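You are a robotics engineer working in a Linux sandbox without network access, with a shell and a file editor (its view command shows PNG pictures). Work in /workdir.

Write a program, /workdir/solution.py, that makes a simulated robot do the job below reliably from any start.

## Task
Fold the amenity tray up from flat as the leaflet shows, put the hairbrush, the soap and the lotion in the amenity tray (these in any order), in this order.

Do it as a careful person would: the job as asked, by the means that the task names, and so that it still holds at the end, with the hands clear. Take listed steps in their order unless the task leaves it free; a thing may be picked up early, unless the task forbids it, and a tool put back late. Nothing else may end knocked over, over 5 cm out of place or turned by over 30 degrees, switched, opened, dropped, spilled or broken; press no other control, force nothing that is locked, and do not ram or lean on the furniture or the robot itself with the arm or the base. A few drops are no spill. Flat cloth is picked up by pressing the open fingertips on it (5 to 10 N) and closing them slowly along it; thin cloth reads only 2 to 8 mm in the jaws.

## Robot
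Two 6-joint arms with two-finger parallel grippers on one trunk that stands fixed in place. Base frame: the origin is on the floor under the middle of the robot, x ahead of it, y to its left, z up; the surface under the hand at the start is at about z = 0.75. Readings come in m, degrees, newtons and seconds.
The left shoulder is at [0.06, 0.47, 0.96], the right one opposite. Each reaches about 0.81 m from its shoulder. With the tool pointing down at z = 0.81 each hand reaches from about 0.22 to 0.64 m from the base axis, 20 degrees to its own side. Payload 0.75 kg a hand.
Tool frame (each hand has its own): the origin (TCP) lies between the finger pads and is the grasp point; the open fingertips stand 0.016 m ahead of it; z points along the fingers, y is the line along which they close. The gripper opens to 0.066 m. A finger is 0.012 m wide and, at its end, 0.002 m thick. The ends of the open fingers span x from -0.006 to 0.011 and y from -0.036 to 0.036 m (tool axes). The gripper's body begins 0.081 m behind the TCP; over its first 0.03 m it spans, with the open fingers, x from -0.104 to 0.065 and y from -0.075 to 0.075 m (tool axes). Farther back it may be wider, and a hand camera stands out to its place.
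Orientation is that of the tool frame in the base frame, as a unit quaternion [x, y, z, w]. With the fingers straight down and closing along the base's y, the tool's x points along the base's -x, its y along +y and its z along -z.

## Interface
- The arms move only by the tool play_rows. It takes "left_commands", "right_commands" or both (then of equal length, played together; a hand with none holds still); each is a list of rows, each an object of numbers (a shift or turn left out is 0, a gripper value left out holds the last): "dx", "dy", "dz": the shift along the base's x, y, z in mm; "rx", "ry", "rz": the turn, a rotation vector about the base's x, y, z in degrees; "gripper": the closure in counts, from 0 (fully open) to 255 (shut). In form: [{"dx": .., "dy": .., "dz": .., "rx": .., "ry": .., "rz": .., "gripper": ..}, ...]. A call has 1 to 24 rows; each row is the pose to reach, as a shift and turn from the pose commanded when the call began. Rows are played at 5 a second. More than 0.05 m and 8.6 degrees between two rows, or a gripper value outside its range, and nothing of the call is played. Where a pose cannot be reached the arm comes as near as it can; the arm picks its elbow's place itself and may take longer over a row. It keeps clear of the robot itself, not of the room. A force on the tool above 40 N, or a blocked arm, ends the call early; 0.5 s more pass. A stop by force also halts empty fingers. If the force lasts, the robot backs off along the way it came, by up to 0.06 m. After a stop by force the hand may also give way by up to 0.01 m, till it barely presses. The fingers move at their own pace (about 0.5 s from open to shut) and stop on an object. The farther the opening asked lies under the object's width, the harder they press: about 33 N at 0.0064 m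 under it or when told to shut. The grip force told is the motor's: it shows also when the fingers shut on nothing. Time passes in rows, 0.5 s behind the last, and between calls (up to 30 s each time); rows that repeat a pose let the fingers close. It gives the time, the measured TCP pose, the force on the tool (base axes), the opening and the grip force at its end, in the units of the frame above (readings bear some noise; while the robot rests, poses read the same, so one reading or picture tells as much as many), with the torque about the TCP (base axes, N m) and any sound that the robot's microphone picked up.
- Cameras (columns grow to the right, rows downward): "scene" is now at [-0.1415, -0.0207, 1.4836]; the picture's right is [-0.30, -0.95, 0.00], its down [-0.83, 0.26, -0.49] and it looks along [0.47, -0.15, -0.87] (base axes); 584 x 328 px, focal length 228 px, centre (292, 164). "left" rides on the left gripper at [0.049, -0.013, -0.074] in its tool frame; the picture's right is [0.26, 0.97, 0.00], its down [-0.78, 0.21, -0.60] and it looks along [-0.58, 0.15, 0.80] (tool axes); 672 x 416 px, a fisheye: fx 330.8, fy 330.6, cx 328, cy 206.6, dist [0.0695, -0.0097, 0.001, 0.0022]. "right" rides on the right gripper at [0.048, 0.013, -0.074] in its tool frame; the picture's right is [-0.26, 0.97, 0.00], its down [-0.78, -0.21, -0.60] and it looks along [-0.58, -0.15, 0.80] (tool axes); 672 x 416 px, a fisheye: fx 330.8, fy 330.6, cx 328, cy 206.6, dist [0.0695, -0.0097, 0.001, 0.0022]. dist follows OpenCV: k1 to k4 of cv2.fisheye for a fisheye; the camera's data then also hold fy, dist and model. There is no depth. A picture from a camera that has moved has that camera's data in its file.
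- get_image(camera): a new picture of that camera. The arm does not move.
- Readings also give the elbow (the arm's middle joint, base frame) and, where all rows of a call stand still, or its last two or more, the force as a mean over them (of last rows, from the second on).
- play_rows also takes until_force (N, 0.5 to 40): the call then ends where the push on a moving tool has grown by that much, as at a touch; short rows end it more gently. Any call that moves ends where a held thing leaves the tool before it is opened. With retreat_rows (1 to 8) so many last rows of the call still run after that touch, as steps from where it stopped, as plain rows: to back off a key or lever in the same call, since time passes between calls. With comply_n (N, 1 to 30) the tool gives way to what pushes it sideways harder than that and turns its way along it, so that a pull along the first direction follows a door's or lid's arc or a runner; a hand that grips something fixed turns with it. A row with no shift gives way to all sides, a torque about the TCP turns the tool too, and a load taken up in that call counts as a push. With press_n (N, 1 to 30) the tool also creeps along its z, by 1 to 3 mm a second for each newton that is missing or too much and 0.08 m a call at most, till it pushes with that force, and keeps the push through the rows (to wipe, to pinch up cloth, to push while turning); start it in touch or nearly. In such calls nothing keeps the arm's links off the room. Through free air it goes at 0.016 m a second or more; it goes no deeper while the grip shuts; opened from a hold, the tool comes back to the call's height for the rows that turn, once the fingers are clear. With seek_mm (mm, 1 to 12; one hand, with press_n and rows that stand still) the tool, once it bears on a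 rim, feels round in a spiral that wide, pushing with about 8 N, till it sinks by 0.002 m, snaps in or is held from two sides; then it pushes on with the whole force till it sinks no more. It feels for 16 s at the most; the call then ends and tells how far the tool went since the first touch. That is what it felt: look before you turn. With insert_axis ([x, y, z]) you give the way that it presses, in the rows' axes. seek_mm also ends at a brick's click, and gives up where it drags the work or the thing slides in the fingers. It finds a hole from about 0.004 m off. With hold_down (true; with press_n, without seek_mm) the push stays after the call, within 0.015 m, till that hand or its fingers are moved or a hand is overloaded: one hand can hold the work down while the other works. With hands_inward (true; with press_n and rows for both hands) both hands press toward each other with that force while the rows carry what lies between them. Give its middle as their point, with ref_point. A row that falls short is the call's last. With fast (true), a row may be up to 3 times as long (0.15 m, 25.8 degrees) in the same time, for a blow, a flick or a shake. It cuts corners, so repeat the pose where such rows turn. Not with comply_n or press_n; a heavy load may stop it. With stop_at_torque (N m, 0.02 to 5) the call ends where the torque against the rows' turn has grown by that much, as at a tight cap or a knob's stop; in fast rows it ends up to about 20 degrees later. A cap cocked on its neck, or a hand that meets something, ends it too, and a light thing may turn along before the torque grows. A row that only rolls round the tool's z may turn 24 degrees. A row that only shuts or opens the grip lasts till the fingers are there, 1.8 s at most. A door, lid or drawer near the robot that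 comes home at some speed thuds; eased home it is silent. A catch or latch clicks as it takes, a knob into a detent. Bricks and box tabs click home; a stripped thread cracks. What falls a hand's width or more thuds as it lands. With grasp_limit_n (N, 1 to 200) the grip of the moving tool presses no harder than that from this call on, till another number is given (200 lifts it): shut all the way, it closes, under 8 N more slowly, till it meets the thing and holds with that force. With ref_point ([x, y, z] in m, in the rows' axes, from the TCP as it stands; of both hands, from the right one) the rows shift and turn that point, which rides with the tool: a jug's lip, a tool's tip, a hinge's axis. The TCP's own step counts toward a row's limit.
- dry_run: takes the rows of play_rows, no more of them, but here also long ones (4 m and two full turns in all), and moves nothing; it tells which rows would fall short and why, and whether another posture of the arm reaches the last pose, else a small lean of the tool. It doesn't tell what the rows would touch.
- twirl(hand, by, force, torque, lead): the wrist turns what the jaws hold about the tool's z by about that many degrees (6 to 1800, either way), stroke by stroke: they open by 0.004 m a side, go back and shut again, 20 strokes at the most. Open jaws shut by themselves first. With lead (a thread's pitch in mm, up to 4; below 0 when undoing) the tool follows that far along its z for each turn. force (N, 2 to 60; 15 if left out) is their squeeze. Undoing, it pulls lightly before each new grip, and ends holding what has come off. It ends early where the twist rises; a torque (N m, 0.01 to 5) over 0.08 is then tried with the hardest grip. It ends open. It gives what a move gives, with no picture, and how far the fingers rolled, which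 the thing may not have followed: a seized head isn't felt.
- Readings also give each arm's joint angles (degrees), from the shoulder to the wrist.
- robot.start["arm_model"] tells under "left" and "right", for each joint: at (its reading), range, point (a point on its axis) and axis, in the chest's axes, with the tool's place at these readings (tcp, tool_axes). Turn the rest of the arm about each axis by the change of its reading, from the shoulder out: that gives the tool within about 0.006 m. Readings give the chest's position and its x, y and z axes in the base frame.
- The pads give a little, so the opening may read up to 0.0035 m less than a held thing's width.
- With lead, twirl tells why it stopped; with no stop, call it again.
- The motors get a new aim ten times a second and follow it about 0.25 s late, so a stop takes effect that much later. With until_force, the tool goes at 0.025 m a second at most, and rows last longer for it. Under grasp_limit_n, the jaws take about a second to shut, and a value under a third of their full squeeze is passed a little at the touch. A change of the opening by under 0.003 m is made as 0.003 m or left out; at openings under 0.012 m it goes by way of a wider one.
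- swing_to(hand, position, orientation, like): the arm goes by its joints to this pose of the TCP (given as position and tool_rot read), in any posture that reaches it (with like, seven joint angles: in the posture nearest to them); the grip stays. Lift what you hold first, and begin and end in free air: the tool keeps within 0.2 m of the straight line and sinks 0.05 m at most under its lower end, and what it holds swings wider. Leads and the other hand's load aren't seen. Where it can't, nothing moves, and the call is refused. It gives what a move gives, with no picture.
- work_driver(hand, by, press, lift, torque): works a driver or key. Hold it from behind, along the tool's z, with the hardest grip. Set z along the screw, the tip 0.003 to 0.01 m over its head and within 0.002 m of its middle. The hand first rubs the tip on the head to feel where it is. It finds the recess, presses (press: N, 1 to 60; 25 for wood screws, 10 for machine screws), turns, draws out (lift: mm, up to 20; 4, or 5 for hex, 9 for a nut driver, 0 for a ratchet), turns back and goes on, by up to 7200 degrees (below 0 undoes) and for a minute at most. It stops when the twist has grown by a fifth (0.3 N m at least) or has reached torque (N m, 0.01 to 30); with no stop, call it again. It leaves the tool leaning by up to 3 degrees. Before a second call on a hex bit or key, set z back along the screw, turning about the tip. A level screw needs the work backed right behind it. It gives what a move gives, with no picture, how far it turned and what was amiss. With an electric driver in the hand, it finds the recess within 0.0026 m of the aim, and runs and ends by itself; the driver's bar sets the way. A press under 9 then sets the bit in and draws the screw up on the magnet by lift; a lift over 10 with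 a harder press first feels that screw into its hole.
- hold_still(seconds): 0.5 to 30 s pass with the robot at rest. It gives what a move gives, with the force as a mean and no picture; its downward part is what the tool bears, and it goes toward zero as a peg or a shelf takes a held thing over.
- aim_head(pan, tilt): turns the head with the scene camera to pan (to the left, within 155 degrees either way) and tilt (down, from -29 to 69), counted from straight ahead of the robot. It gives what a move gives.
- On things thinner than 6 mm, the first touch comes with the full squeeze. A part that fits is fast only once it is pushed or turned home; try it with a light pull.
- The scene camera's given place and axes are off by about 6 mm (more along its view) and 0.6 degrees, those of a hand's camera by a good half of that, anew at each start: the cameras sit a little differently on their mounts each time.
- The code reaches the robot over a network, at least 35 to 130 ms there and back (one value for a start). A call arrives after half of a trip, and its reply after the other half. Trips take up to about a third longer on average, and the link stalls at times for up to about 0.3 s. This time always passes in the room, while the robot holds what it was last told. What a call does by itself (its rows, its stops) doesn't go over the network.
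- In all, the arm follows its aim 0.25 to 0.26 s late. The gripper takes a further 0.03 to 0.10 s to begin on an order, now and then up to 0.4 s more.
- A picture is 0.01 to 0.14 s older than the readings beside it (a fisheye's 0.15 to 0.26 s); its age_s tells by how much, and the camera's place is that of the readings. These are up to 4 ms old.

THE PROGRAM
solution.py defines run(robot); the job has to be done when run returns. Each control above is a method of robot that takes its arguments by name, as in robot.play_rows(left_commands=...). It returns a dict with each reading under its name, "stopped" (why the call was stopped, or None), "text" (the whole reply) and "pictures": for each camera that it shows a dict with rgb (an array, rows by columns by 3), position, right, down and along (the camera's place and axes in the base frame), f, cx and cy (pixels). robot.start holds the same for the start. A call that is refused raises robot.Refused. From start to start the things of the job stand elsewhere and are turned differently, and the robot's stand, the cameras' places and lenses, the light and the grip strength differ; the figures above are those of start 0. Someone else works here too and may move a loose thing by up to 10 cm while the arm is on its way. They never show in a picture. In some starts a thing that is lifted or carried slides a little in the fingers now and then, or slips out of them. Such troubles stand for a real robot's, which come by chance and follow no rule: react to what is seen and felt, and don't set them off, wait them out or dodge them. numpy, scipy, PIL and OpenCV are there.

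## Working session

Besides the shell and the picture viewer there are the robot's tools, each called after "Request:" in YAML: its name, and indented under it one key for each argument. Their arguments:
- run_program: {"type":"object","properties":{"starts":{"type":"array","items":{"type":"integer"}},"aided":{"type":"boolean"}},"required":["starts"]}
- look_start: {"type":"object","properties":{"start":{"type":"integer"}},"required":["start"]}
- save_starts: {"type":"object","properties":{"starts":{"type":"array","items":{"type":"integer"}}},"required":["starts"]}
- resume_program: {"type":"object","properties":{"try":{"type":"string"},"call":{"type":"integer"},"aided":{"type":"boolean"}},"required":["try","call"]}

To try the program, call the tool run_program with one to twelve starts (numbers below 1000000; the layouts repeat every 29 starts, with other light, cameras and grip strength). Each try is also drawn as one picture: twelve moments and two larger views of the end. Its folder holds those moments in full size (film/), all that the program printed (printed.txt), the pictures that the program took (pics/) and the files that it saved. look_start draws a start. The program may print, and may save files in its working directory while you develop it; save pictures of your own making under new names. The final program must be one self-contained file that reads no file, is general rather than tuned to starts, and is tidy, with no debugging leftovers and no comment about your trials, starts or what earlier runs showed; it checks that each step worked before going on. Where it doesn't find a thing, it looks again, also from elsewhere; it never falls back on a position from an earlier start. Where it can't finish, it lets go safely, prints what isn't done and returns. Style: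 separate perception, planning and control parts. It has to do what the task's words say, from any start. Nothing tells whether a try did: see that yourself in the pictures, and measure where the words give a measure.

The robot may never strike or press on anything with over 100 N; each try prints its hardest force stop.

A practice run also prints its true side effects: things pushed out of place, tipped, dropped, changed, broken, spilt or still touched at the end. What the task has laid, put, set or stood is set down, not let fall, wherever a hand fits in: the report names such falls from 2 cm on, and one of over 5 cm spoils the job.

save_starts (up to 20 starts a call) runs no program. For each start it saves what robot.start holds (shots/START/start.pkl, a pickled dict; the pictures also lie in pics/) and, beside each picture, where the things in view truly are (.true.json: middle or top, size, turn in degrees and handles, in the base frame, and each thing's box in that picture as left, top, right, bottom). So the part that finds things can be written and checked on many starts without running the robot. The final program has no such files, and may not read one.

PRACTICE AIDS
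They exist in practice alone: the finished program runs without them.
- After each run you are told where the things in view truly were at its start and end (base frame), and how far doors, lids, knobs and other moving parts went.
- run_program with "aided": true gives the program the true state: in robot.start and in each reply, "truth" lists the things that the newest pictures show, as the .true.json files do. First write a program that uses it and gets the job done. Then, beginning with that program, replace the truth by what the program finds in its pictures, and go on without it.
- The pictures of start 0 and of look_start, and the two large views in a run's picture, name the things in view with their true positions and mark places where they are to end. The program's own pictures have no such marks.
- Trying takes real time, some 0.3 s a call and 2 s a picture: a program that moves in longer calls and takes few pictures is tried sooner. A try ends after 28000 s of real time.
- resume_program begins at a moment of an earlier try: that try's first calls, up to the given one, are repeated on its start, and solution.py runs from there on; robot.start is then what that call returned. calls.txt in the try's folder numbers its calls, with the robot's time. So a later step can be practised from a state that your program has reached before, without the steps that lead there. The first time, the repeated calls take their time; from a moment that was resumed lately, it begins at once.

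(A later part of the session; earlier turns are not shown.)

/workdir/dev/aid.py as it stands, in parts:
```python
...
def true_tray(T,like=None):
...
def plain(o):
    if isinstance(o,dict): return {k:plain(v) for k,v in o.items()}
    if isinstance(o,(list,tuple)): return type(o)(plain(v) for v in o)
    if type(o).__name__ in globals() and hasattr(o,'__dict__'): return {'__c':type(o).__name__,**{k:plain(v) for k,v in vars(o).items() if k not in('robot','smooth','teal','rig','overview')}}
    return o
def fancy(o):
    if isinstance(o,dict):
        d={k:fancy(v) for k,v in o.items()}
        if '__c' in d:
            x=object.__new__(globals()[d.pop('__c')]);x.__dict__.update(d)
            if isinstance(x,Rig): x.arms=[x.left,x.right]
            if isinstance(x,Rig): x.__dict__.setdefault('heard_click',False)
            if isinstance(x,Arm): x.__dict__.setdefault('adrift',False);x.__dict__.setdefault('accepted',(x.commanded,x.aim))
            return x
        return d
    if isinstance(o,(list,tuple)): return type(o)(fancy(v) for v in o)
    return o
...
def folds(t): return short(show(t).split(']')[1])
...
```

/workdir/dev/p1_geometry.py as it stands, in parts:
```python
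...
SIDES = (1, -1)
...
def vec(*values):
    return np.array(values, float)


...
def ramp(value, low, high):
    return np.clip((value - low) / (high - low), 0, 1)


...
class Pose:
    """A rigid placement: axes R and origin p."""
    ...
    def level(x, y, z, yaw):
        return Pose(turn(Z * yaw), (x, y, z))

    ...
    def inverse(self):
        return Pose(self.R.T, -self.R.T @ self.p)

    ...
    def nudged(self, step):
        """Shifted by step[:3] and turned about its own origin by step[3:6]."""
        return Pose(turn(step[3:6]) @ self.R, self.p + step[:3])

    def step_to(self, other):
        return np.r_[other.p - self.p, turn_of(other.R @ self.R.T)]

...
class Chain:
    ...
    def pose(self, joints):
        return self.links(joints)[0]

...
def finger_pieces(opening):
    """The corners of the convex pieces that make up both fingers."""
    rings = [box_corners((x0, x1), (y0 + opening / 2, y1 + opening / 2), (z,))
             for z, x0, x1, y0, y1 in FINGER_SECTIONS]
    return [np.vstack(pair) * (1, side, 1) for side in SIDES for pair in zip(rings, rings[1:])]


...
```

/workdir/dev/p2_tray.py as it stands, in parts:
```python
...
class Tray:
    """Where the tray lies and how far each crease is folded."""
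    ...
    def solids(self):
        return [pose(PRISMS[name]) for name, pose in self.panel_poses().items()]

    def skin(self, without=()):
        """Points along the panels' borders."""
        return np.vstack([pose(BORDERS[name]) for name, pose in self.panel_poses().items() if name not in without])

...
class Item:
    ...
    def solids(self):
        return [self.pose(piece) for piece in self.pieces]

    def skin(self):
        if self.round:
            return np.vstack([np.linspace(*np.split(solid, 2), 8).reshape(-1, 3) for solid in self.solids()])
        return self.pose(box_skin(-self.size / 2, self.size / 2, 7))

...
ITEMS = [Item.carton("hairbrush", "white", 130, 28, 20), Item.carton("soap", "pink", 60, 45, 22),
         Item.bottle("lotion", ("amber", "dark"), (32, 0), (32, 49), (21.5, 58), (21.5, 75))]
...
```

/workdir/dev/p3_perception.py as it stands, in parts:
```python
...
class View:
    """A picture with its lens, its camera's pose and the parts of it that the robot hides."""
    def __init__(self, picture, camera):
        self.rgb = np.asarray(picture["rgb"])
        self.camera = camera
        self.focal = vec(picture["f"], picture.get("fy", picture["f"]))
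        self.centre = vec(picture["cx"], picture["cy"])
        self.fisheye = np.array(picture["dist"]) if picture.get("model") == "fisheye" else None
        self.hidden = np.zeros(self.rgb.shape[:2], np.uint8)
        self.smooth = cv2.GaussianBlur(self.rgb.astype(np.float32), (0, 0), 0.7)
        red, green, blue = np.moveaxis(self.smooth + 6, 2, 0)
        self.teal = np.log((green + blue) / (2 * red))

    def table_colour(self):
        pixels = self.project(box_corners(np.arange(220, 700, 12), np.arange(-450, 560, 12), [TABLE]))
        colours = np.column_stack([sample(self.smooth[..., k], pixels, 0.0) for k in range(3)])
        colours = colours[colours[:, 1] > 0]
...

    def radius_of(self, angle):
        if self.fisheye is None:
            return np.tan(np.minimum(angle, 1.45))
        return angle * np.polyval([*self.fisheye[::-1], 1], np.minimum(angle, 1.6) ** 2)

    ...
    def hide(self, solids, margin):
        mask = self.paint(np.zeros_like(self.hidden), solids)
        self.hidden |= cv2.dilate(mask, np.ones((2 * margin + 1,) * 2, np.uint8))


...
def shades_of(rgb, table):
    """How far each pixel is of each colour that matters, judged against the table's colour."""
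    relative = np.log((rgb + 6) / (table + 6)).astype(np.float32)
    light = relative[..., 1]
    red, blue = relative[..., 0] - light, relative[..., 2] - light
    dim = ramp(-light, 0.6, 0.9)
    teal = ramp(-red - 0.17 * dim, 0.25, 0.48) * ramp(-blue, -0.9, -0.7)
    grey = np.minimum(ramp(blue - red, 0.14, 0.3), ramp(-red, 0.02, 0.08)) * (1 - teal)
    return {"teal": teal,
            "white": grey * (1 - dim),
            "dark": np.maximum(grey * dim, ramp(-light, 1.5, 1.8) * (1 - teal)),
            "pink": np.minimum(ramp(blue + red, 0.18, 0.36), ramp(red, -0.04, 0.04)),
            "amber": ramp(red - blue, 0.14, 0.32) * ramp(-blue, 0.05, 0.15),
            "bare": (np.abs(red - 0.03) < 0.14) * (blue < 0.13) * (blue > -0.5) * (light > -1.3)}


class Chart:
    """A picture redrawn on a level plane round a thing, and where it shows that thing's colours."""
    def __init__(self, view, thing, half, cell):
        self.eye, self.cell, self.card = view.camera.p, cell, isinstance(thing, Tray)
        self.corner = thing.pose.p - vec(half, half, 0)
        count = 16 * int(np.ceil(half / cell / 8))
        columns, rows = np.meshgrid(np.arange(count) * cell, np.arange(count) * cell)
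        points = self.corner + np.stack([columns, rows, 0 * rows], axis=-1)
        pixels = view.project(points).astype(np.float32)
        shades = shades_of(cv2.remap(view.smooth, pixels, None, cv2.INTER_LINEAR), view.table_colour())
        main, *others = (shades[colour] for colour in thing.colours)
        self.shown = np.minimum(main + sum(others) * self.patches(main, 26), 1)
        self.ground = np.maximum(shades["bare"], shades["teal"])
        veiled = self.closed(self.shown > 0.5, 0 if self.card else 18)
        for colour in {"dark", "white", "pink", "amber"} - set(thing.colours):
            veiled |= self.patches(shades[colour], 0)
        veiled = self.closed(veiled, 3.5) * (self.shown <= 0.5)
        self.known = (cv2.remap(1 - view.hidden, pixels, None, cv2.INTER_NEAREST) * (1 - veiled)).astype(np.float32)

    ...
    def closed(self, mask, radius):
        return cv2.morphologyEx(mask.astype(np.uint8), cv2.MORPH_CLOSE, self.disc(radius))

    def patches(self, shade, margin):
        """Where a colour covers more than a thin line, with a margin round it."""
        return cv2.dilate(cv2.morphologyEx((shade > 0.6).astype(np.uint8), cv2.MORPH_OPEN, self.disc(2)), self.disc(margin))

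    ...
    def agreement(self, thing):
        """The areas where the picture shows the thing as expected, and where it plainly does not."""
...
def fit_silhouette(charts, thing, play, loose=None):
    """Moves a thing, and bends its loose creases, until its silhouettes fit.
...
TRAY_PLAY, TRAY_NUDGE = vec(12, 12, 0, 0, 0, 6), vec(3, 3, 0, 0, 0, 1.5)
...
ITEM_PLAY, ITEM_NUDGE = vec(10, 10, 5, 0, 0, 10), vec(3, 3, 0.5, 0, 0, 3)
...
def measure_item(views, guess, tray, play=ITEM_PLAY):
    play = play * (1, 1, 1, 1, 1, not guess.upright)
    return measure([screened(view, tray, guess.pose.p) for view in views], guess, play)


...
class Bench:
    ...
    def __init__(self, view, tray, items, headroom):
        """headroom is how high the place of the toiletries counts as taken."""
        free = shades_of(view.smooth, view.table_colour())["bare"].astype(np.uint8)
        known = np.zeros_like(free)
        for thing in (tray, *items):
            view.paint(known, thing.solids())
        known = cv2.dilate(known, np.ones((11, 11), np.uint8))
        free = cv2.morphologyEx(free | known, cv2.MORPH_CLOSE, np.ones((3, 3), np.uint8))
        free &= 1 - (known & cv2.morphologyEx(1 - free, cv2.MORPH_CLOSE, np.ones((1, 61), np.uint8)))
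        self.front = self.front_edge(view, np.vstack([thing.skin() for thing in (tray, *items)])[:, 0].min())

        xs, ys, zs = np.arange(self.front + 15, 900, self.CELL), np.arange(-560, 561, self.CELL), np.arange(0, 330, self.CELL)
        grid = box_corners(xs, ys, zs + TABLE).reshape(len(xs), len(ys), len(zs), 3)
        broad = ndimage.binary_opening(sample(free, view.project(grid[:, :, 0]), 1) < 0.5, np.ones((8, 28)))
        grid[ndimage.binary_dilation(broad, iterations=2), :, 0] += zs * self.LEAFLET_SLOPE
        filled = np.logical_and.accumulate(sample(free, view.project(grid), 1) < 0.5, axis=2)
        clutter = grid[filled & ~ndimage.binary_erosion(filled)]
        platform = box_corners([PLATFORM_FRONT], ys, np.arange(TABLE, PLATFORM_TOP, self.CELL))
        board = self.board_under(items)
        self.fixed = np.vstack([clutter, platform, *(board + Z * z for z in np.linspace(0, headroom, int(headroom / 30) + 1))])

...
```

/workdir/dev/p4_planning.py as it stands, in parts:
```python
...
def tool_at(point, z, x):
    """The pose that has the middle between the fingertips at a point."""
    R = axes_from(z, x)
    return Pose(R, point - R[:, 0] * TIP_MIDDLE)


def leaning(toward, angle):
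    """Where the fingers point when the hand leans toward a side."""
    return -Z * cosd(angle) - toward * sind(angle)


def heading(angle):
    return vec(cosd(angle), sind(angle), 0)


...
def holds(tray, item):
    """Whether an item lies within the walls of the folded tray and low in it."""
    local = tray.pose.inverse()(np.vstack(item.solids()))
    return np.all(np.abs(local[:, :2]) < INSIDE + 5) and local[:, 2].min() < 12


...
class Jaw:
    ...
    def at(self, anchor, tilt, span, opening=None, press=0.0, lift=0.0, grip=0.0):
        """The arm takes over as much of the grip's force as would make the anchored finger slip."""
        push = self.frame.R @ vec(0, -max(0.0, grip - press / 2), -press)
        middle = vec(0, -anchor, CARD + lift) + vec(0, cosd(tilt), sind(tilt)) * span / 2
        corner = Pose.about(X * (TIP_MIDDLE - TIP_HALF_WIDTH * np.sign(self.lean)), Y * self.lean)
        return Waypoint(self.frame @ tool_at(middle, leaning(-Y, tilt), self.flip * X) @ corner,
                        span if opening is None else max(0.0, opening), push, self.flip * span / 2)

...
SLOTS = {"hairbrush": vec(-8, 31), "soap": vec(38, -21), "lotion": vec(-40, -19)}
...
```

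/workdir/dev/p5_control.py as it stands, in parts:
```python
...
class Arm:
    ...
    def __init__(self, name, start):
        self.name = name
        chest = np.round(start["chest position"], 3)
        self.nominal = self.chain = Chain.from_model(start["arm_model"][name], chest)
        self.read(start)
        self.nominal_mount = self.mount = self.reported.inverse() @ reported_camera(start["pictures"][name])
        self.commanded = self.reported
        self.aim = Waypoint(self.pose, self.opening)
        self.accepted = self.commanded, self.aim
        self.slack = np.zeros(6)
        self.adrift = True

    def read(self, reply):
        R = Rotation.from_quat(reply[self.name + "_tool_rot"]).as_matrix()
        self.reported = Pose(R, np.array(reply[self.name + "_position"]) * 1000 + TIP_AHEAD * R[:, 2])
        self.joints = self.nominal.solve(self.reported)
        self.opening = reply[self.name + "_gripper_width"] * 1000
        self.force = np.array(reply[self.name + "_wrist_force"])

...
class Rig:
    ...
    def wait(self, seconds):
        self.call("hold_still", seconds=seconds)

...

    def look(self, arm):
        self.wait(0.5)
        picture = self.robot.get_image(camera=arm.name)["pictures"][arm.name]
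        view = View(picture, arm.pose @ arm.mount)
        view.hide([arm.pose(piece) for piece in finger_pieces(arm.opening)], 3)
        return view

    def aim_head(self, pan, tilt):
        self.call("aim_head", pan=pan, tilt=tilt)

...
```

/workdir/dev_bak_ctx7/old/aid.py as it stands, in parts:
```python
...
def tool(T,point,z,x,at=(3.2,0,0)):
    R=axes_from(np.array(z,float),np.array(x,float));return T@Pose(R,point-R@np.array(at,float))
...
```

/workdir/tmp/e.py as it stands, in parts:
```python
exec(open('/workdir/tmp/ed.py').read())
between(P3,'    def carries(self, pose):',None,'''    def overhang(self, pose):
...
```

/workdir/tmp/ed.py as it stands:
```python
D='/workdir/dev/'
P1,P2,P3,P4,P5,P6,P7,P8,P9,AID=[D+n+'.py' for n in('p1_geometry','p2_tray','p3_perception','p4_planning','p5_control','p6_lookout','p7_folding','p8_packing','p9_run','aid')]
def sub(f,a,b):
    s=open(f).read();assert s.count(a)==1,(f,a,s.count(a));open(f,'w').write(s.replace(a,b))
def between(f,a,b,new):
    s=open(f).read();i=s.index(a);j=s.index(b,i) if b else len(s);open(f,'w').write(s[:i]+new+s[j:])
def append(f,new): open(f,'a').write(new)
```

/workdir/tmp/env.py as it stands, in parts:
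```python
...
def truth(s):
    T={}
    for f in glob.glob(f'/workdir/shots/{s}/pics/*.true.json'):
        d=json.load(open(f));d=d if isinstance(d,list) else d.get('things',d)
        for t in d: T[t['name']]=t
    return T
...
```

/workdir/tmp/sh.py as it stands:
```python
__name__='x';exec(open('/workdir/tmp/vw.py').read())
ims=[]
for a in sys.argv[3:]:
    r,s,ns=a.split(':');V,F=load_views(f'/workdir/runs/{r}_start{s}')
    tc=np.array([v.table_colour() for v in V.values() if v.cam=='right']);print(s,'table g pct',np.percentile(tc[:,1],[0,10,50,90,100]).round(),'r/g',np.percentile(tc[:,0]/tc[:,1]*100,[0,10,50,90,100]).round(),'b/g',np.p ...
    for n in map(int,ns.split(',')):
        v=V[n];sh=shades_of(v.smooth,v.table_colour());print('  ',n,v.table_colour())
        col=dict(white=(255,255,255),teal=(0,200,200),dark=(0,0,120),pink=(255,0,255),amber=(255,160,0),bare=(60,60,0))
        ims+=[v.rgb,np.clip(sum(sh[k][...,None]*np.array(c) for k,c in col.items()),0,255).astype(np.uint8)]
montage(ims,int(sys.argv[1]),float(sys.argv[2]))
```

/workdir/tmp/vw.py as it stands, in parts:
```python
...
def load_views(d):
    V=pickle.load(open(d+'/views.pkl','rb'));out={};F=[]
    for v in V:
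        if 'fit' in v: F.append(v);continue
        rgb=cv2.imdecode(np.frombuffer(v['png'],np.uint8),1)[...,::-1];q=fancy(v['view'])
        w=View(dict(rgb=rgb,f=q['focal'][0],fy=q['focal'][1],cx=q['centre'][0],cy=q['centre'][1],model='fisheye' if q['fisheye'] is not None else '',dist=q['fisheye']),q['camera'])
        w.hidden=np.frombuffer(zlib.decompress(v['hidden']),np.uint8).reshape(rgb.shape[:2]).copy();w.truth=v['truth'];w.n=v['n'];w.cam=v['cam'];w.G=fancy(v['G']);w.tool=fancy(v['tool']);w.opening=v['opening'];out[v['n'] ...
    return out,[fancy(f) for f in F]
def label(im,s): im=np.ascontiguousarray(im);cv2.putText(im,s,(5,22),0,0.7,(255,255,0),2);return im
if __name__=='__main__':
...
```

```bash
cd /workdir; grep -hE '^#[0-9]+ (carried w|put )' runs/082_start{31,34,37,47,50}/log.txt | cut -c1-120; cat > tmp/tc.py <<'E'
__name__='x';exec(open('/workdir/tmp/vw.py').read())
for d in sorted(glob.glob('/workdir/runs/082_start*')):
    V,F=load_views(d);o=d[-2:]
    for cam in('left','right','scene'):
        tc=np.array([v.table_colour() for v in V.values() if v.cam==cam]);m=np.median(tc,axis=0);c=np.log((tc+6)/(m+6))
        o+=f' | {cam[0]} {m.round().astype(int)} L {np.percentile(c[:,1]*100,[0,5,95,100]).round().astype(int)} C {np.percentile(np.abs(c-c[:,1:2]).max(1)*100,[90,100]).round().astype(int)}' if cam!='scene' else f' | s {m.round().astype(int)}'
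    print(o)
E
python3 tmp/tc.py
```

```text
#523 carried w 27.0 G 9 F [-2.7 -4.3  0.2] e [ 0.6 -1.1  0.3] rel [ 1.5 -0.9 -1.5] tilt 18
#529 put hairbrush w 34.2 G 0 F [ 0.8  0.1 -2.2] e [ 0.4 -0.3  0.5]
#564 carried w 44.4 G 8 F [-2.8 -5.2 -0.2] e [ 0.4 -1.3  0.4] rel [ 1.9  0.3 -3.2] tilt 18
#570 put soap w 51.6 G 0 F [-0.3 -0.6 -1.9] e [-0.3  0.1 -0.1]
#602 carried w 30.4 G 9 F [-3.9 -4.9 -0.2] e [-0.5 -0.9 -0.2] rel [0.3 0.4 2.8] tilt 0
#608 put lotion w 37.4 G 0 F [ 0.  -0.2 -1.8] e [0.6 0.  0.5]
#546 carried w 27.0 G 9 F [-2.9 -4.2  0.1] e [ 1.3 -1.5  0.5] rel [ 3.7 -0.5 -1.5] tilt 18
#552 put hairbrush w 34.0 G 0 F [ 0.9 -0.3 -1.3] e [ 0.9 -0.5 -1.4]
#586 carried w 44.6 G 8 F [-4.  -3.8  0.3] e [-0.6 -1.9 -0.1] rel [ 1.2  0.4 -4.7] tilt 18
#592 put soap w 51.3 G 0 F [-0.1  0.  -2.5] e [-3.4  2.  -0.2]
#624 carried w 30.5 G 10 F [-2.  -3.3 -0.3] e [-0.1 -1.5  0.5] rel [ 3.7 -0.6  3.5] tilt 1
#630 put lotion w 37.5 G 0 F [ 0.   1.2 -1.1] e [-0.1 -0.7 -0.5]
#500 carried w 27.0 G 9 F [-3.3 -6.6  0.3] e [ 1.2 -1.2 -1.3] rel [ 2.2 -0.3 -3.5] tilt 18
#506 put hairbrush w 34.0 G 0 F [-0.3  0.7 -1.8] e [ 0.9  0.2 -1.1]
#539 carried w 44.4 G 9 F [-3.9 -6.2 -0.1] e [ 0.2 -0.6 -2.5] rel [ 4.3 -0.4 -5.1] tilt 18
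#545 put soap w 51.4 G 0 F [ 0.  -0.8 -2.2] e [ 0.5  0.2 -1.4]
#578 carried w 30.3 G 9 F [-3.  -6.5 -1.1] e [ 1.4  0.1 -0.5] rel [ 2.2 -0.5  3.5] tilt 0
#583 carried w 30.3 G 9 F [ 2.2  3.9 -1.9] e [-1.4  0.1 -0.2] rel [ 0.3 -0.6  3.4] tilt 0
#587 put lotion w 55.5 G 0 F [ 0.5  0.3 -2.6] e [ 1.3  0.8 -1.5]
#620 carried w 30.3 G 9 F [-3.4 -6.7 -1.3] e [ 0.7 -1.1 -1.5] rel [4.  0.1 3.5] tilt 1
#625 carried w 30.3 G 8 F [ 1.9  4.  -1.9] e [-0.2  1.1 -0.8] rel [ 1.5 -0.2  2.3] tilt 0
#629 put lotion w 55.5 G 0 F [-0.8  0.9 -2.8] e [ 0.4  0.5 -1.2]
#662 carried w 30.3 G 9 F [-2.1 -5.5  0.1] e [ 1.  -0.6 -0.1] rel [ 2.  -0.   2.9] tilt 0
#668 put lotion w 37.4 G 0 F [-3.1 -5.4 -1.1] e [ 0.5 -0.1 -2.3]
#520 carried w 27.0 G 9 F [-2.9 -4.6  0.5] e [ 0.7  0.5 -0.1] rel [ 3.6 -0.1 -3.3] tilt 19
#526 put hairbrush w 34.0 G 0 F [ 0.1 -0.3 -1.7] e [-0.3 -0.   0.9]
#559 carried w 44.4 G 9 F [-5.1 -5.  -0.5] e [ 1.1 -0.5 -2.6] rel [ 3.7  0.5 -5.1] tilt 18
#565 put soap w 51.4 G 0 F [ 0.2  0.4 -1.6] e [-4.9  2.5  0.6]
#597 carried w 30.7 G 8 F [-3.6 -5.  -0.6] e [ 0.6 -1.2 -0.6] rel [ 2.  -0.9  3.4] tilt 1
#603 put lotion w 37.7 G 0 F [-0.2  0.6 -2.5] e [ 0.5 -0.  -0.6]
#522 carried w 27.1 G 9 F [-3.1 -6.8  0.7] e [ 1.3 -0.5  0.6] rel [ 0.4  0.  -3.9] tilt 17
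#528 put hairbrush w 34.1 G 0 F [ 0.8 -0.4 -2. ] e [-0.3  0.3 -2.1]
#560 carried w 44.5 G 8 F [-3.1 -5.4 -0.9] e [ 0.9 -2.7 -3.2] rel [ 3.4  0.  -7. ] tilt 17
#566 put soap w 51.3 G 0 F [-0.5  0.2 -1.3] e [-3.2  1.3 -0.2]
#598 carried w 30.7 G 8 F [-3.7 -7.1 -1.1] e [-1.   0.2 -1.5] rel [ 1.7 -0.2  2.4] tilt 0
#604 put lotion w 37.7 G 0 F [-0.3 -0.5 -2.2] e [-0.3 -0.  -4.4]
30 | l [197 197 168] L [-16 -10   7  14] C [1 2] | r [157 177 162] L [-16  -9  11  22] C [1 2] | s [167 168 143]
31 | l [133 129 105] L [-39 -28  25  28] C [1 5] | r [135 139 117] L [-52 -11   7   8] C [ 2 13] | s [155 157 131]
33 | l [148 139 113] L [-27 -11   8  12] C [2 4] | r [147 141 115] L [-163  -16   14   22] C [ 3 19] | s [127 121  97]
34 | l [148 151 129] L [-19 -11  17  25] C [1 2] | r [169 168 142] L [-21 -12  16  26] C [1 3] | s [199 189 157]
35 | l [142 134 108] L [-33 -22   9  11] C [2 3] | r [137 137 112] L [-181 -176    9   14] C [ 3 24] | s [136 135 112]
36 | l [147 148 123] L [-18  -8  10  12] C [2 4] | r [154 154 130] L [-12 -10   9  13] C [1 7] | s [142 145 124]
37 | l [126 122 100] L [-11  -9   7  13] C [2 5] | r [122 119 101] L [-16 -12   9  17] C [3 3] | s [116 115 100]
38 | l [133 126 100] L [-13 -11  13  20] C [3 5] | r [203 188 150] L [-22  -9   9  20] C [2 4] | s [142 133 107]
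39 | l [119 118 104] L [-20 -11  19  31] C [2 3] | r [121 112  94] L [-17 -11  14  22] C [3 5] | s [159 152 127]
40 | l [159 155 127] L [-12  -9   7  11] C [1 3] | r [156 153 126] L [-14  -8  11  15] C [3 7] | s [167 164 137]
47 | l [135 135 117] L [-16  -6  10  19] C [2 5] | r [144 141 122] L [-19 -14  14  18] C [2 3] | s [143 139 118]
50 | l [136 136 116] L [-18 -11   9  15] C [2 2] | r [148 150 128] L [-14  -8  14  16] C [2 4] | s [137 133 114]
```

```bash
cd /workdir; python3 - <<'E'
exec(open('/workdir/tmp/ed.py').read())
sub(P3,'''        self.teal = np.log((green + blue) / (2 * red))

    def table_colour(self):
''','''        self.teal = np.log((green + blue) / (2 * red))
        self.table = self.table_colour()

    def table_colour(self):
''')
sub(P3,'''    def radius_of(self, angle):''','''    def compare_table(self, earlier):
        """Falls back on the table's usual colour in this camera's pictures if this one shows too little of the table."""
        usual = np.median(earlier, axis=0)
        change = np.log((self.table + 6) / (usual + 6))
        if abs(change[1]) > 0.45 or np.ptp(change) > 0.08:
            self.table = usual

    def radius_of(self, angle):''')
sub(P3,'''    return {"teal": teal,
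            "white": grey * (1 - dim),
''','''    glare = ramp(rgb[..., 1:].min(axis=-1), 234, 248) * (1 - teal)
    return {"teal": teal,
            "white": np.maximum(grey * (1 - dim), glare),
''')
sub(P3,'''"pink": np.minimum(ramp(blue + red, 0.18, 0.36), ramp(red, -0.04, 0.04)),''','''"pink": np.minimum(ramp(blue + red, 0.18, 0.36), ramp(red, -0.04, 0.04)) * (1 - glare),''')
sub(P3,'''(blue > -0.5) * (light > -1.3)}''','''(blue > -0.5) * (light > -1.3) * (glare < 0.5)}''')
sub(P3,'cv2.INTER_LINEAR), view.table_colour())','cv2.INTER_LINEAR), view.table)')
sub(P3,'shades_of(view.smooth, view.table_colour())["bare"]','shades_of(view.smooth, view.table)["bare"]')
sub(P5,'''        self.adrift = True

''','''        self.adrift = True
        self.table_colours = []

''')
sub(P5,'''    def look(self, arm):
        self.wait(0.5)
        picture = self.robot.get_image(camera=arm.name)["pictures"][arm.name]
        view = View(picture, arm.pose @ arm.mount)
        view.hide([arm.pose(piece) for piece in finger_pieces(arm.opening)], 3)
        return view
''','''    def look(self, arm):
        self.wait(0.5)
        picture = self.robot.get_image(camera=arm.name)["pictures"][arm.name]
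        view = View(picture, arm.pose @ arm.mount)
        arm.table_colours.append(view.table)
        view.compare_table(arm.table_colours)
        view.hide([arm.pose(piece) for piece in finger_pieces(arm.opening)], 3)
        return view
''')
sub(AID,"x.__dict__.setdefault('adrift',False);","x.__dict__.setdefault('adrift',False);x.__dict__.setdefault('table_colours',[]);")
sub('/workdir/tmp/vw.py',"out={};F=[]","out={};F=[];TC={}")
sub('/workdir/tmp/vw.py',"out[v['n']]=w\n","out[v['n']]=w\n        if w.cam!='scene': TC.setdefault(w.cam,[]).append(w.table);w.compare_table(TC[w.cam])\n")
s=open('/workdir/tmp/sh.py').read().replace('shades_of(v.smooth,v.table_colour());print(\'  \',n,v.table_colour())','shades_of(v.smooth,v.table);print(\'  \',n,v.table)');open('/workdir/tmp/sh.py','w').write(s)
E
grep -n "def ramp" -A3 dev/p1_geometry.py
cat > tmp/cf.py <<'E'
__name__='x';exec(open('/workdir/tmp/vw.py').read())
# collects the confirm views of a run, with held items hidden
def held(v):
    if v.cam!='right' or v.opening>50 or v.opening<20: return None
    best=None
    for it in ITEMS:
        t=v.truth.get(it.name)
        if not t: continue
        c=v.G(np.array(t['centre'])*1000)
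        if np.linalg.norm(c-v.tool.p)>25: continue
        for lean,flip in itertools.product((0,12,24,35),SIDES):
            g=tool_at(Z*(42 if it.round else 8),leaning(X,lean),flip*X);p=v.tool@g.inverse()@Pose(p=Z*it.size[2]/2)
            e=abs(np.degrees(np.arccos(min(1,p.R[2,2])))-t.get('tilt',0))+np.linalg.norm(p.p-c)
            if best is None or e<best[0]: best=e,it.at(p)
    return best and best[1]
out=[]
for d in sorted(glob.glob('/workdir/runs/%s_start*'%sys.argv[1])):
    V,F=load_views(d)
    for f in F:
        if len(f['fit'])==1 and f['fit'][0] in V and (np.allclose(f['play'],TRAY_NUDGE) or np.allclose(f['play'][:5],ITEM_NUDGE[:5])):
            v=V[f['fit'][0]];g=f['guess'];h=None
            if isinstance(g,Tray):
                h=held(v)
                if h: v.hide(h.solids(),12)
            else:
                t=true_tray(v.truth,Pose());
            v.truth=None;del v.teal
            out.append((d.split('start')[1],v.n,plain({k:x for k,x in vars(v).items() if k!='smooth'}),plain(g),h and h.name,f['wrong']))
pickle.dump(out,open('/workdir/tmp/confirms.pkl','wb'));print(len(out),sum(1 for o in out if o[4]))
E
python3 tmp/cf.py 082; ls -la tmp/confirms.pkl; grep -n "confirm_item\|has moved" runs/082_start{30,40}/log.txt | head -5; grep -n "item hairbrush" runs/082_start30/log.txt | head -3
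```

```text
53:def ramp(value, low, high):
54-    return np.clip((value - low) / (high - low), 0, 1)
55-
56-
417 59
-rw-r--r-- 1 agent agent 466788021 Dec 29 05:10 tmp/confirms.pkl
runs/082_start30/log.txt:95:#628 !! confirm_item the hairbrush has moved
runs/082_start30/log.txt:96:#628 !! pick_up the hairbrush has moved
runs/082_start30/log.txt:97:#628 !! advance the hairbrush has moved
runs/082_start30/log.txt:164:#907 !! confirm_item the hairbrush has moved
runs/082_start30/log.txt:165:#907 !! pick_up the hairbrush has moved
58:#456 item hairbrush 0.430 0.126 0.296 err [ 1.9 -1.4  1.1] -1.2 at [ 390.8 -387.2  768. ]
64:#501 item hairbrush 0.265 0.273 0.005 err [ 0.2 -1.3  2.8] -0.7 at [ 390.8 -387.2  768. ]
73:#535 item hairbrush 0.088 err [ 0.5 -1.5  1.8] -0.2 at [ 390.8 -387.2  768. ]
```

```bash
cd /workdir; cat > tmp/cf2.py <<'E'
__name__='x';exec(open('/workdir/tmp/vw.py').read())
rng=np.random.default_rng(0);R=[]
for s,n,vv,g,h,w in pickle.load(open('/workdir/tmp/confirms.pkl','rb')):
    v=object.__new__(View);v.__dict__.update(fancy(vv));v.smooth=cv2.GaussianBlur(v.rgb.astype(np.float32),(0,0),0.7);g=fancy(g)
    if not isinstance(g,Tray): continue
    ch=Chart(v,g,g.radius+45,0.5+g.radius/500);a0=ch.agreement(g)
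    fit=fit_silhouette([ch],g,TRAY_NUDGE);a1=ch.agreement(fit);sh=np.abs(fit.skin()-g.skin()).max()
    P={}
    for d in (8,15,30,60):
        P[d]=[]
        for k in range(3):
            q=g.at(g.pose.nudged(vec(*(d*heading(rng.uniform(0,360)))[:2],0,0,0,0)));P[d].append(ch.agreement(q))
    R.append((s,n,h,a0,a1,sh,P))
pickle.dump(R,open('/workdir/tmp/cf2.pkl','wb'))
E
time python3 tmp/cf2.py; cat > tmp/cf3.py <<'E'
import pickle,numpy as np
np.set_printoptions(precision=3,suppress=True,linewidth=200)
R=pickle.load(open('/workdir/tmp/cf2.pkl','rb'))
for name,S in(('free',[r for r in R if not r[2]]),('held',[r for r in R if r[2]])):
    pc=lambda x:np.percentile(x,[0,5,25,50,75,95,100]);q=lambda a:min(1,a[1]/max(a[0],1))
    print(name,len(S));print(' right',pc([r[3][0] for r in S]).round());print(' w0',pc([q(r[3]) for r in S]));print(' w0 abs',pc([r[3][1] for r in S]).round());print(' w1',pc([q(r[4]) for r in S]));print(' shift',pc([r[5] for r in S]).round(1))
    for d in(8,15,30,60): print(' d',d,pc([q(a) for r in S for a in r[6][d]]),pc([a[1] for r in S for a in r[6][d]]).round())
    print([(r[0],r[1],r[2],round(q(r[3]),3),round(q(r[4]),3),round(r[5],1)) for r in sorted(S,key=lambda r:-q(r[3]))[:8]])
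    print([(r[0],r[1],r[2],round(q(r[3]),3),round(q(r[4]),3),round(r[5],1)) for r in sorted(S,key=lambda r:-r[5])[:8]])
E
python3 tmp/cf3.py | sed 's/np.float64//g'
```

```text
free 282
 right [ 4283.  9342. 22436. 30846. 41163. 55158. 61361.]
 w0 [0.    0.    0.    0.    0.    0.033 0.063]
 w0 abs [   0.    0.    0.    0.    0. 1029. 1974.]
 w1 [0.    0.    0.    0.    0.    0.011 0.04 ]
 shift [ 0.2  0.6  1.   1.6  2.8  7.6 13.9]
 d 8 [0.    0.018 0.039 0.072 0.099 0.169 0.407] [   0.  491.  981. 1694. 2813. 4732. 7082.]
 d 15 [0.    0.052 0.111 0.157 0.207 0.372 0.77 ] [    0.  1459.  2558.  3874.  5494.  8080. 10703.]
 d 30 [0.    0.097 0.191 0.262 0.387 0.727 1.   ] [    0.  2197.  4496.  6210.  9209. 12498. 15516.]
 d 60 [0.03  0.165 0.309 0.464 0.78  1.    1.   ] [  405.  2387.  5788.  9808. 14879. 19945. 29826.]
[('36', 339, None, (0.063), (0.005), (7.6)), ('34', 340, None, (0.059), (0.016), (8.3)), ('39', 312, None, (0.056), (0.0), (13.9)), ('34', 384, None, (0.051), (0.002), (6.1)), ('38', 380, None, (0.045), (0.013), (12.0)), ('37', 246, None, (0.043), (0.009), (4.5)), ('36', 458, None, (0.043), (0.004), (5.8)), ('35', 358, None, (0.042), (0.002), (9.9))]
[('39', 312, None, (0.056), (0.0), (13.9)), ('40', 815, None, (0.011), (0.0), (12.0)), ('38', 380, None, (0.045), (0.013), (12.0)), ('40', 142, None, (0.035), (0.006), (11.3)), ('35', 358, None, (0.042), (0.002), (9.9)), ('40', 106, None, (0.032), (0.007), (9.6)), ('36', 297, None, (0.024), (0.0), (9.2)), ('38', 285, None, (0.014), (0.0), (9.0))]
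held 59
 right [ 5162.  6541.  7728.  8601.  9343. 14462. 20338.]
 w0 [0.    0.    0.    0.    0.    0.    0.006]
 w0 abs [ 0.  0.  0.  0.  0.  0. 79.]
 w1 [0.    0.    0.    0.    0.    0.    0.006]
 shift [0.1 0.3 0.5 0.8 1.4 3.3 4.8]
 d 8 [0.    0.    0.047 0.102 0.175 0.312 0.374] [   0.    0.  415.  833. 1475. 2225. 3074.]
 d 15 [0.    0.    0.118 0.201 0.363 0.567 0.708] [   0.    0.  924. 1736. 2874. 3882. 5365.]
 d 30 [0.    0.005 0.23  0.428 0.684 1.    1.   ] [   0.   45. 1612. 3263. 4288. 6195. 9561.]
 d 60 [0.    0.095 0.463 0.833 1.    1.    1.   ] [    0.   656.  2736.  4676.  7408.  9976. 16992.]
[('40', 1112, 'soap', (0.006), (0.006), (3.3)), ('31', 525, 'hairbrush', (0.0), (0.0), (0.6)), ('31', 566, 'soap', (0.0), (0.0), (0.8)), ('31', 604, 'lotion', (0.0), (0.0), (3.0)), ('33', 568, 'hairbrush', (0.0), (0.0), (1.4)), ('33', 607, 'soap', (0.0), (0.0), (0.8)), ('33', 645, 'lotion', (0.0), (0.0), (3.1)), ('34', 548, 'hairbrush', (0.0), (0.0), (0.5))]
[('37', 664, 'lotion', (0.0), (0.0), (4.8)), ('40', 926, 'lotion', (0.0), (0.0), (3.7)), ('37', 541, 'soap', (0.0), (0.0), (3.3)), ('40', 1112, 'soap', (0.006), (0.006), (3.3)), ('37', 580, 'lotion', (0.0), (0.0), (3.1)), ('33', 645, 'lotion', (0.0), (0.0), (3.1)), ('31', 604, 'lotion', (0.0), (0.0), (3.0)), ('38', 489, 'hairbrush', (0.0), (0.0), (2.4))]
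real	2m23.883s
user	3m8.761s
sys	0m2.412s
```

```bash
cd /workdir; cat > tmp/cf4.py <<'E'
import re,glob,numpy as np
np.set_printoptions(precision=1,suppress=True,linewidth=200)
D={}
for f in glob.glob('/workdir/runs/082_start*/log.txt'):
    last={}
    for l in open(f):
        m=re.match(r'#\d+ (item|confirm) (\w+) .*err \[(.*?)\] (\S+)',l)
        if m:
            e=list(map(float,m[3].split()))+[float(m[4])]
            if m[1]=='item': last[m[2]]=e
            else: D.setdefault(m[2],[]).append(last[m[2]]+e)
for k,v in D.items():
    v=np.array(v);print(k,len(v),'rms',np.sqrt((v**2).mean(0)),'max',np.abs(v).max(0))
E
python3 tmp/cf4.py; cat > tmp/cf5.py <<'E'
__name__='x';exec(open('/workdir/tmp/vw.py').read())
np.set_printoptions(precision=3,suppress=True,linewidth=200)
rng=np.random.default_rng(0);R=[]
for s,n,vv,g,h,w in pickle.load(open('/workdir/tmp/confirms.pkl','rb')):
    g=fancy(g)
    if isinstance(g,Tray): continue
    v=object.__new__(View);v.__dict__.update(fancy(vv));v.smooth=cv2.GaussianBlur(v.rgb.astype(np.float32),(0,0),0.7)
    ch=Chart(v,g,g.radius+45,0.5+g.radius/500);a0=ch.agreement(g)
    fit=fit_silhouette([ch],g,ITEM_NUDGE*(1,1,1,1,1,not g.upright));a1=ch.agreement(fit);sh=np.abs(fit.skin()-g.skin()).max()
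    P={d:[ch.agreement(g.at(g.pose.nudged(vec(*(d*heading(rng.uniform(0,360)))[:2],0,0,0,0)))) for k in range(3)] for d in (8,15,30,60)}
    R.append((s,n,g.name,a0,a1,sh,P,g.radius))
for name in SLOTS:
    S=[r for r in R if r[2]==name]
    pc=lambda x:np.percentile(x,[0,5,25,50,75,95,100]);q=lambda a:min(1,a[1]/max(a[0],1))
    print(name,len(S),'least',0.15*S[0][7]**2);print(' right',pc([r[3][0] for r in S]).round());print(' w0',pc([q(r[3]) for r in S]));print(' w0 abs',pc([r[3][1] for r in S]).round());print(' w1',pc([q(r[4]) for r in S]));print(' shift',pc([r[5] for r in S]).round(1))
    for d in(8,15,30,60): print(' d',d,pc([q(a) for r in S for a in r[6][d]]),pc([a[1] for r in S for a in r[6][d]]).round())
    print([(r[0],r[1],r[3].round().tolist(),float(round(q(r[4]),3)),float(round(r[5],1))) for r in sorted(S,key=lambda r:-q(r[3])-r[5]/100)[:5]])
E
python3 tmp/cf5.py
```

```text
hairbrush 37 rms [1.1 1.  1.  1.1 1.4 1.5 1.2 1.3] max [2.8 2.5 2.8 4.6 5.2 3.  3.7 3.5]
soap 10 rms [1.3 0.9 0.4 0.3 2.1 2.1 0.4 0.3] max [2.4 1.7 1.  0.5 5.9 6.  0.9 0.7]
lotion 24 rms [1.  1.4 0.9 0.  0.9 1.3 0.9 0. ] max [2.5 2.2 2.5 0.  2.2 2.  2.6 0. ]
hairbrush 39 least 678.1500000000001
 right [   0. 2326. 2421. 3308. 3515. 3541. 3570.]
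 w0 [0.    0.    0.    0.    0.017 0.222 1.   ]
 w0 abs [   0.    0.    0.    0.   39.  516. 3906.]
 w1 [0. 0. 0. 0. 0. 0. 0.]
 shift [ 0.2  0.3  0.5  0.8  4.8 10.  26.1]
 d 8 [0.    0.075 0.155 0.486 0.604 0.945 1.   ] [   0.  231.  367. 1192. 1515. 1848. 3960.]
 d 15 [0.    0.145 0.587 1.    1.    1.    1.   ] [   0.  428. 1316. 2160. 2600. 3260. 3427.]
 d 30 [0.18  0.318 1.    1.    1.    1.    1.   ] [ 426.  524. 1801. 2735. 3591. 5255. 5919.]
 d 60 [0.188 0.881 1.    1.    1.    1.    1.   ] [ 307.  888. 1513. 2666. 3443. 5115. 6443.]
[('30', 628, [0.0, 3906.0], 0.0, 26.1), ('30', 907, [2333.0, 701.0], 0.0, 12.5), ('30', 830, [2322.0, 496.0], 0.0, 9.7), ('30', 973, [2327.0, 442.0], 0.0, 2.5), ('30', 719, [2429.0, 279.0], 0.0, 6.1)]
soap 13 least 229.08750000000003
 right [ 706.  709. 2021. 2926. 2995. 3088. 3183.]
 w0 [0.    0.    0.    0.    0.267 0.981 0.989]
 w0 abs [  0.   0.   0.   0. 506. 696. 698.]
 w1 [0.    0.    0.    0.    0.206 0.986 1.   ]
 shift [0.1 0.1 0.2 0.5 1.5 6.5 8.1]
 d 8 [0.226 0.282 0.309 0.462 0.573 1.    1.   ] [ 577.  708.  771.  923. 1225. 1321. 1425.]
 d 15 [0.184 0.326 0.961 1.    1.    1.    1.   ] [ 338.  744. 1599. 1921. 2135. 2413. 2448.]
 d 30 [0.164 0.848 1.    1.    1.    1.    1.   ] [ 265. 1002. 1926. 2375. 2872. 3455. 3476.]
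 d 60 [1. 1. 1. 1. 1. 1. 1.] [ 248.  544. 1700. 2415. 3011. 3687. 4268.]
[('40', 1069, [706.0, 698.0], 1.0, 2.5), ('40', 1035, [712.0, 694.0], 0.977, 1.5), ('40', 1104, [1894.0, 506.0], 0.233, 8.1), ('40', 1001, [2021.0, 539.0], 0.206, 5.5), ('47', 555, [2899.0, 0.0], 0.0, 0.7)]
lotion 24 least 287.7375
 right [1059. 1072. 1088. 1097. 1165. 1413. 1552.]
 w0 [0. 0. 0. 0. 0. 0. 0.]
 w0 abs [0. 0. 0. 0. 0. 0. 0.]
 w1 [0. 0. 0. 0. 0. 0. 0.]
 shift [0.1 0.2 0.3 0.4 0.5 0.7 0.7]
 d 8 [0.255 0.353 0.514 0.651 0.839 0.958 1.   ] [286. 329. 442. 520. 650. 744. 861.]
 d 15 [0.891 1.    1.    1.    1.    1.    1.   ] [ 678.  739.  877. 1130. 1266. 1445. 1591.]
 d 30 [0.686 1.    1.    1.    1.    1.    1.   ] [ 312.  561. 1275. 1588. 1780. 1944. 2025.]
 d 60 [0. 0. 1. 1. 1. 1. 1.] [   0.    0.  635. 1312. 1769. 2312. 2416.]
[('39', 591, [1071.0, 0.0], 0.0, 0.7), ('38', 939, [1108.0, 0.0], 0.0, 0.7), ('38', 813, [1088.0, 0.0], 0.0, 0.7), ('37', 615, [1209.0, 0.0], 0.0, 0.5), ('50', 594, [1444.0, 0.0], 0.0, 0.5)]
```

```bash
cd /workdir; python3 tmp/sh.py 4 0.5 082:40:1001,1035 082:30:719,830
```

```text
40 table g pct [132. 144. 153. 167. 178.] r/g [ 97. 100. 101. 103. 104.] b/g [82. 82. 83. 85. 88.]
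   1001 [154.2 153.2 126.2]
   1035 [156.  150.2 124.9]
30 table g pct [149. 165. 177. 193. 221.] r/g [87. 88. 89. 89. 89.] b/g [91. 91. 91. 92. 93.]
   719 [157.2 179.  164.9]
   830 [149.  169.7 154.4]
```

View /workdir/tmp/m.png

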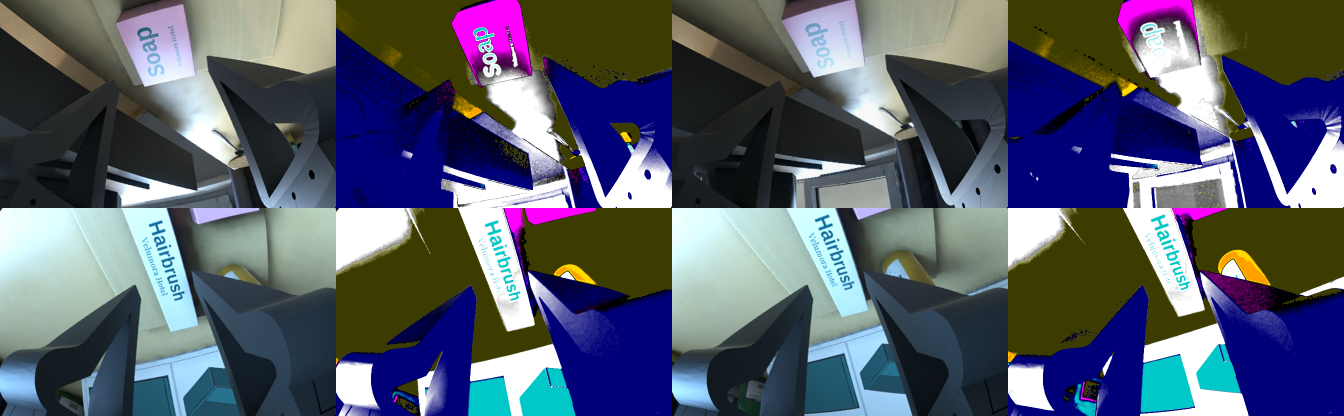

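```bash
cd /workdir; python3 - <<'E'
exec(open('/workdir/tmp/ed.py').read())
sub(P3,"glare = ramp(rgb[..., 1:].min(axis=-1), 234, 248) * (1 - teal)","glare = ramp(rgb[..., 1], 230, 245) * ramp(rgb[..., 2], 243, 252) * (1 - teal)")
sub(P3,'''        veiled = self.closed(self.shown > 0.5, 0 if self.card else 18)
''','''        veiled = self.closed(self.shown > 0.5, 0 if self.card else 18) | self.patches(1 - np.maximum(self.ground, self.shown), 0)
''')
E
cat > tmp/si.py <<'E'
__name__='x';exec(open('/workdir/tmp/vw.py').read())
# collects item sightings (pairs of views) of runs -> tmp/sightings.pkl
out=[]
for d in [d for r in sys.argv[1:] for d in sorted(glob.glob('/workdir/runs/%s_start*'%r))]:
    try: V,F=load_views(d)
    except Exception as e: continue
    seen=set();cnt={}
    for f in F:
        k=(tuple(f['fit']),getattr(f['guess'],'name',''))
        if len(f['fit'])==2 and isinstance(f['guess'],Item) and k not in seen and all(n in V for n in f['fit']):
            seen.add(k);vs=[V[n] for n in f['fit']];t=vs[1].truth.get(k[1]) or vs[0].truth.get(k[1])
            if not t or t.get('tilt',0)>5: continue
            it=next(i for i in ITEMS if i.name==k[1]).at(vs[0].G@Pose.level(*(np.array(t['centre'])*1000),t['yaw']))
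            if np.linalg.norm(it.pose.p-f['guess'].pose.p)>45: continue
            key=(k[1],*np.round(it.pose.p/10));cnt[key]=cnt.get(key,0)+1
            if cnt[key]>2: continue
            tr=true_tray(vs[0].truth);tr=tr and Tray(vs[0].G@tr.pose,{a:(90. if np.isnan(b) else b) for a,b in tr.folds.items()})
            out.append((d.split('/')[-1],f['fit'],[dict(png=cv2.imencode('.png',v.rgb)[1],hid=zlib.compress(v.hidden.tobytes()),**{k:plain(x) for k,x in vars(v).items() if k in('camera','focal','centre','fisheye','table')}) for v in vs],plain(it),plain(tr)))
pickle.dump(out,open('/workdir/tmp/sightings.pkl','wb'));print(len(out))
E
cat > tmp/si2.py <<'E'
__name__='x';exec(open('/workdir/tmp/vw.py').read())
np.set_printoptions(precision=3,suppress=True,linewidth=200)
def mk(q):
    q=fancy(q);v=object.__new__(View);v.__dict__.update(q);v.rgb=cv2.imdecode(q['png'],1);v.smooth=cv2.GaussianBlur(v.rgb.astype(np.float32),(0,0),0.7);v.hidden=np.frombuffer(zlib.decompress(q['hid']),np.uint8).reshape(v.rgb.shape[:2]).copy();return v
rng=np.random.default_rng(0);R=[]
if __name__=='x' and len(sys.argv)<2:
  for d,ns,vs,it,tr in pickle.load(open('/workdir/tmp/sightings.pkl','rb')):
    vs=[mk(q) for q in vs];it=fancy(it);tr=fancy(tr) or Tray(Pose(p=(0,2000,750)))
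    g=it.at(it.pose.nudged(vec(*rng.normal(0,4,2),0,0,0,rng.normal(0,4)*(not it.round))));fit,w=measure_item(vs,g,tr)
    e=it.pose.step_to(fit.pose);R.append((d,ns,it.name,bool(holds(tr,it)),w,np.hypot(*e[:2]),abs(e[2]),abs(e[5])))
  for name in SLOTS:
    for inside in(False,True):
        S=[r for r in R if r[2]==name and r[3]==inside];pc=lambda k,n:np.percentile([r[k] for r in S],[50,90,100]).round(n)
        print(name,'in' if inside else 'out',len(S),'w',pc(4,3),'xy',pc(5,1),'z',pc(6,1),'yaw',pc(7,1),[(r[0][:3]+':'+r[0][9:],r[1],float(round(r[4],2)),float(round(r[5],1))) for r in sorted(S,key=lambda r:-r[4]-r[5]/30)[:3]])
E
ls runs | cut -c1-3 | uniq -c | tail -12 | tr '\n' ' '; python3 tmp/si.py 082 081 080 079 078; time python3 tmp/si2.py
```

```text
      1 071       1 072       1 073       1 074       1 075       8 076       1 077       1 078       1 079       1 080       1 081      12 082 142
hairbrush out 31 w [0.    0.    0.006] xy [1.5 2.7 3. ] z [0.6 1.8 2.5] yaw [0.3 0.7 0.9] [('082:40', [863, 866], 0.0, 3.0), ('081:0', [531, 534], 0.0, 2.8), ('081:0', [567, 570], 0.0, 2.7)]
hairbrush in 25 w [0. 0. 0.] xy [1.4 3.1 3.9] z [0.9 3.6 4. ] yaw [0.3 0.7 1.5] [('082:33', [581, 584], 0.0, 3.9), ('082:31', [539, 542], 0.0, 3.5), ('082:33', [620, 623], 0.0, 3.3)]
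soap out 26 w [0. 0. 0.] xy [1.6 2.5 2.6] z [0.3 1.1 1.7] yaw [0.3 0.4 1. ] [('081:0', [537, 540], 0.0, 2.6), ('081:0', [573, 576], 0.0, 2.6), ('082:40', [869, 872], 0.0, 2.5)]
soap in 21 w [0. 0. 0.] xy [1.1 1.7 2. ] z [0.9 2.1 2.6] yaw [0.2 0.5 0.9] [('082:33', [626, 629], 0.0, 2.0), ('082:31', [623, 626], 0.0, 1.8), ('082:34', [646, 649], 0.0, 1.7)]
lotion out 28 w [0. 0. 0.] xy [1.5 2.6 2.9] z [0.6 1.6 2.3] yaw [0. 0. 0.] [('081:0', [515, 518], 0.0, 2.9), ('082:34', [497, 500], 0.0, 2.7), ('081:0', [543, 546], 0.0, 2.6)]
lotion in 11 w [0.031 0.058 0.068] xy [2.  4.1 5.2] z [ 3.1  7.  14. ] yaw [0. 0. 0.] [('082:37', [690, 693], 0.07, 5.2), ('082:33', [670, 673], 0.06, 3.4), ('081:0', [699, 702], 0.02, 4.1)]
real	0m33.893s
user	0m33.481s
sys	0m0.539s
```

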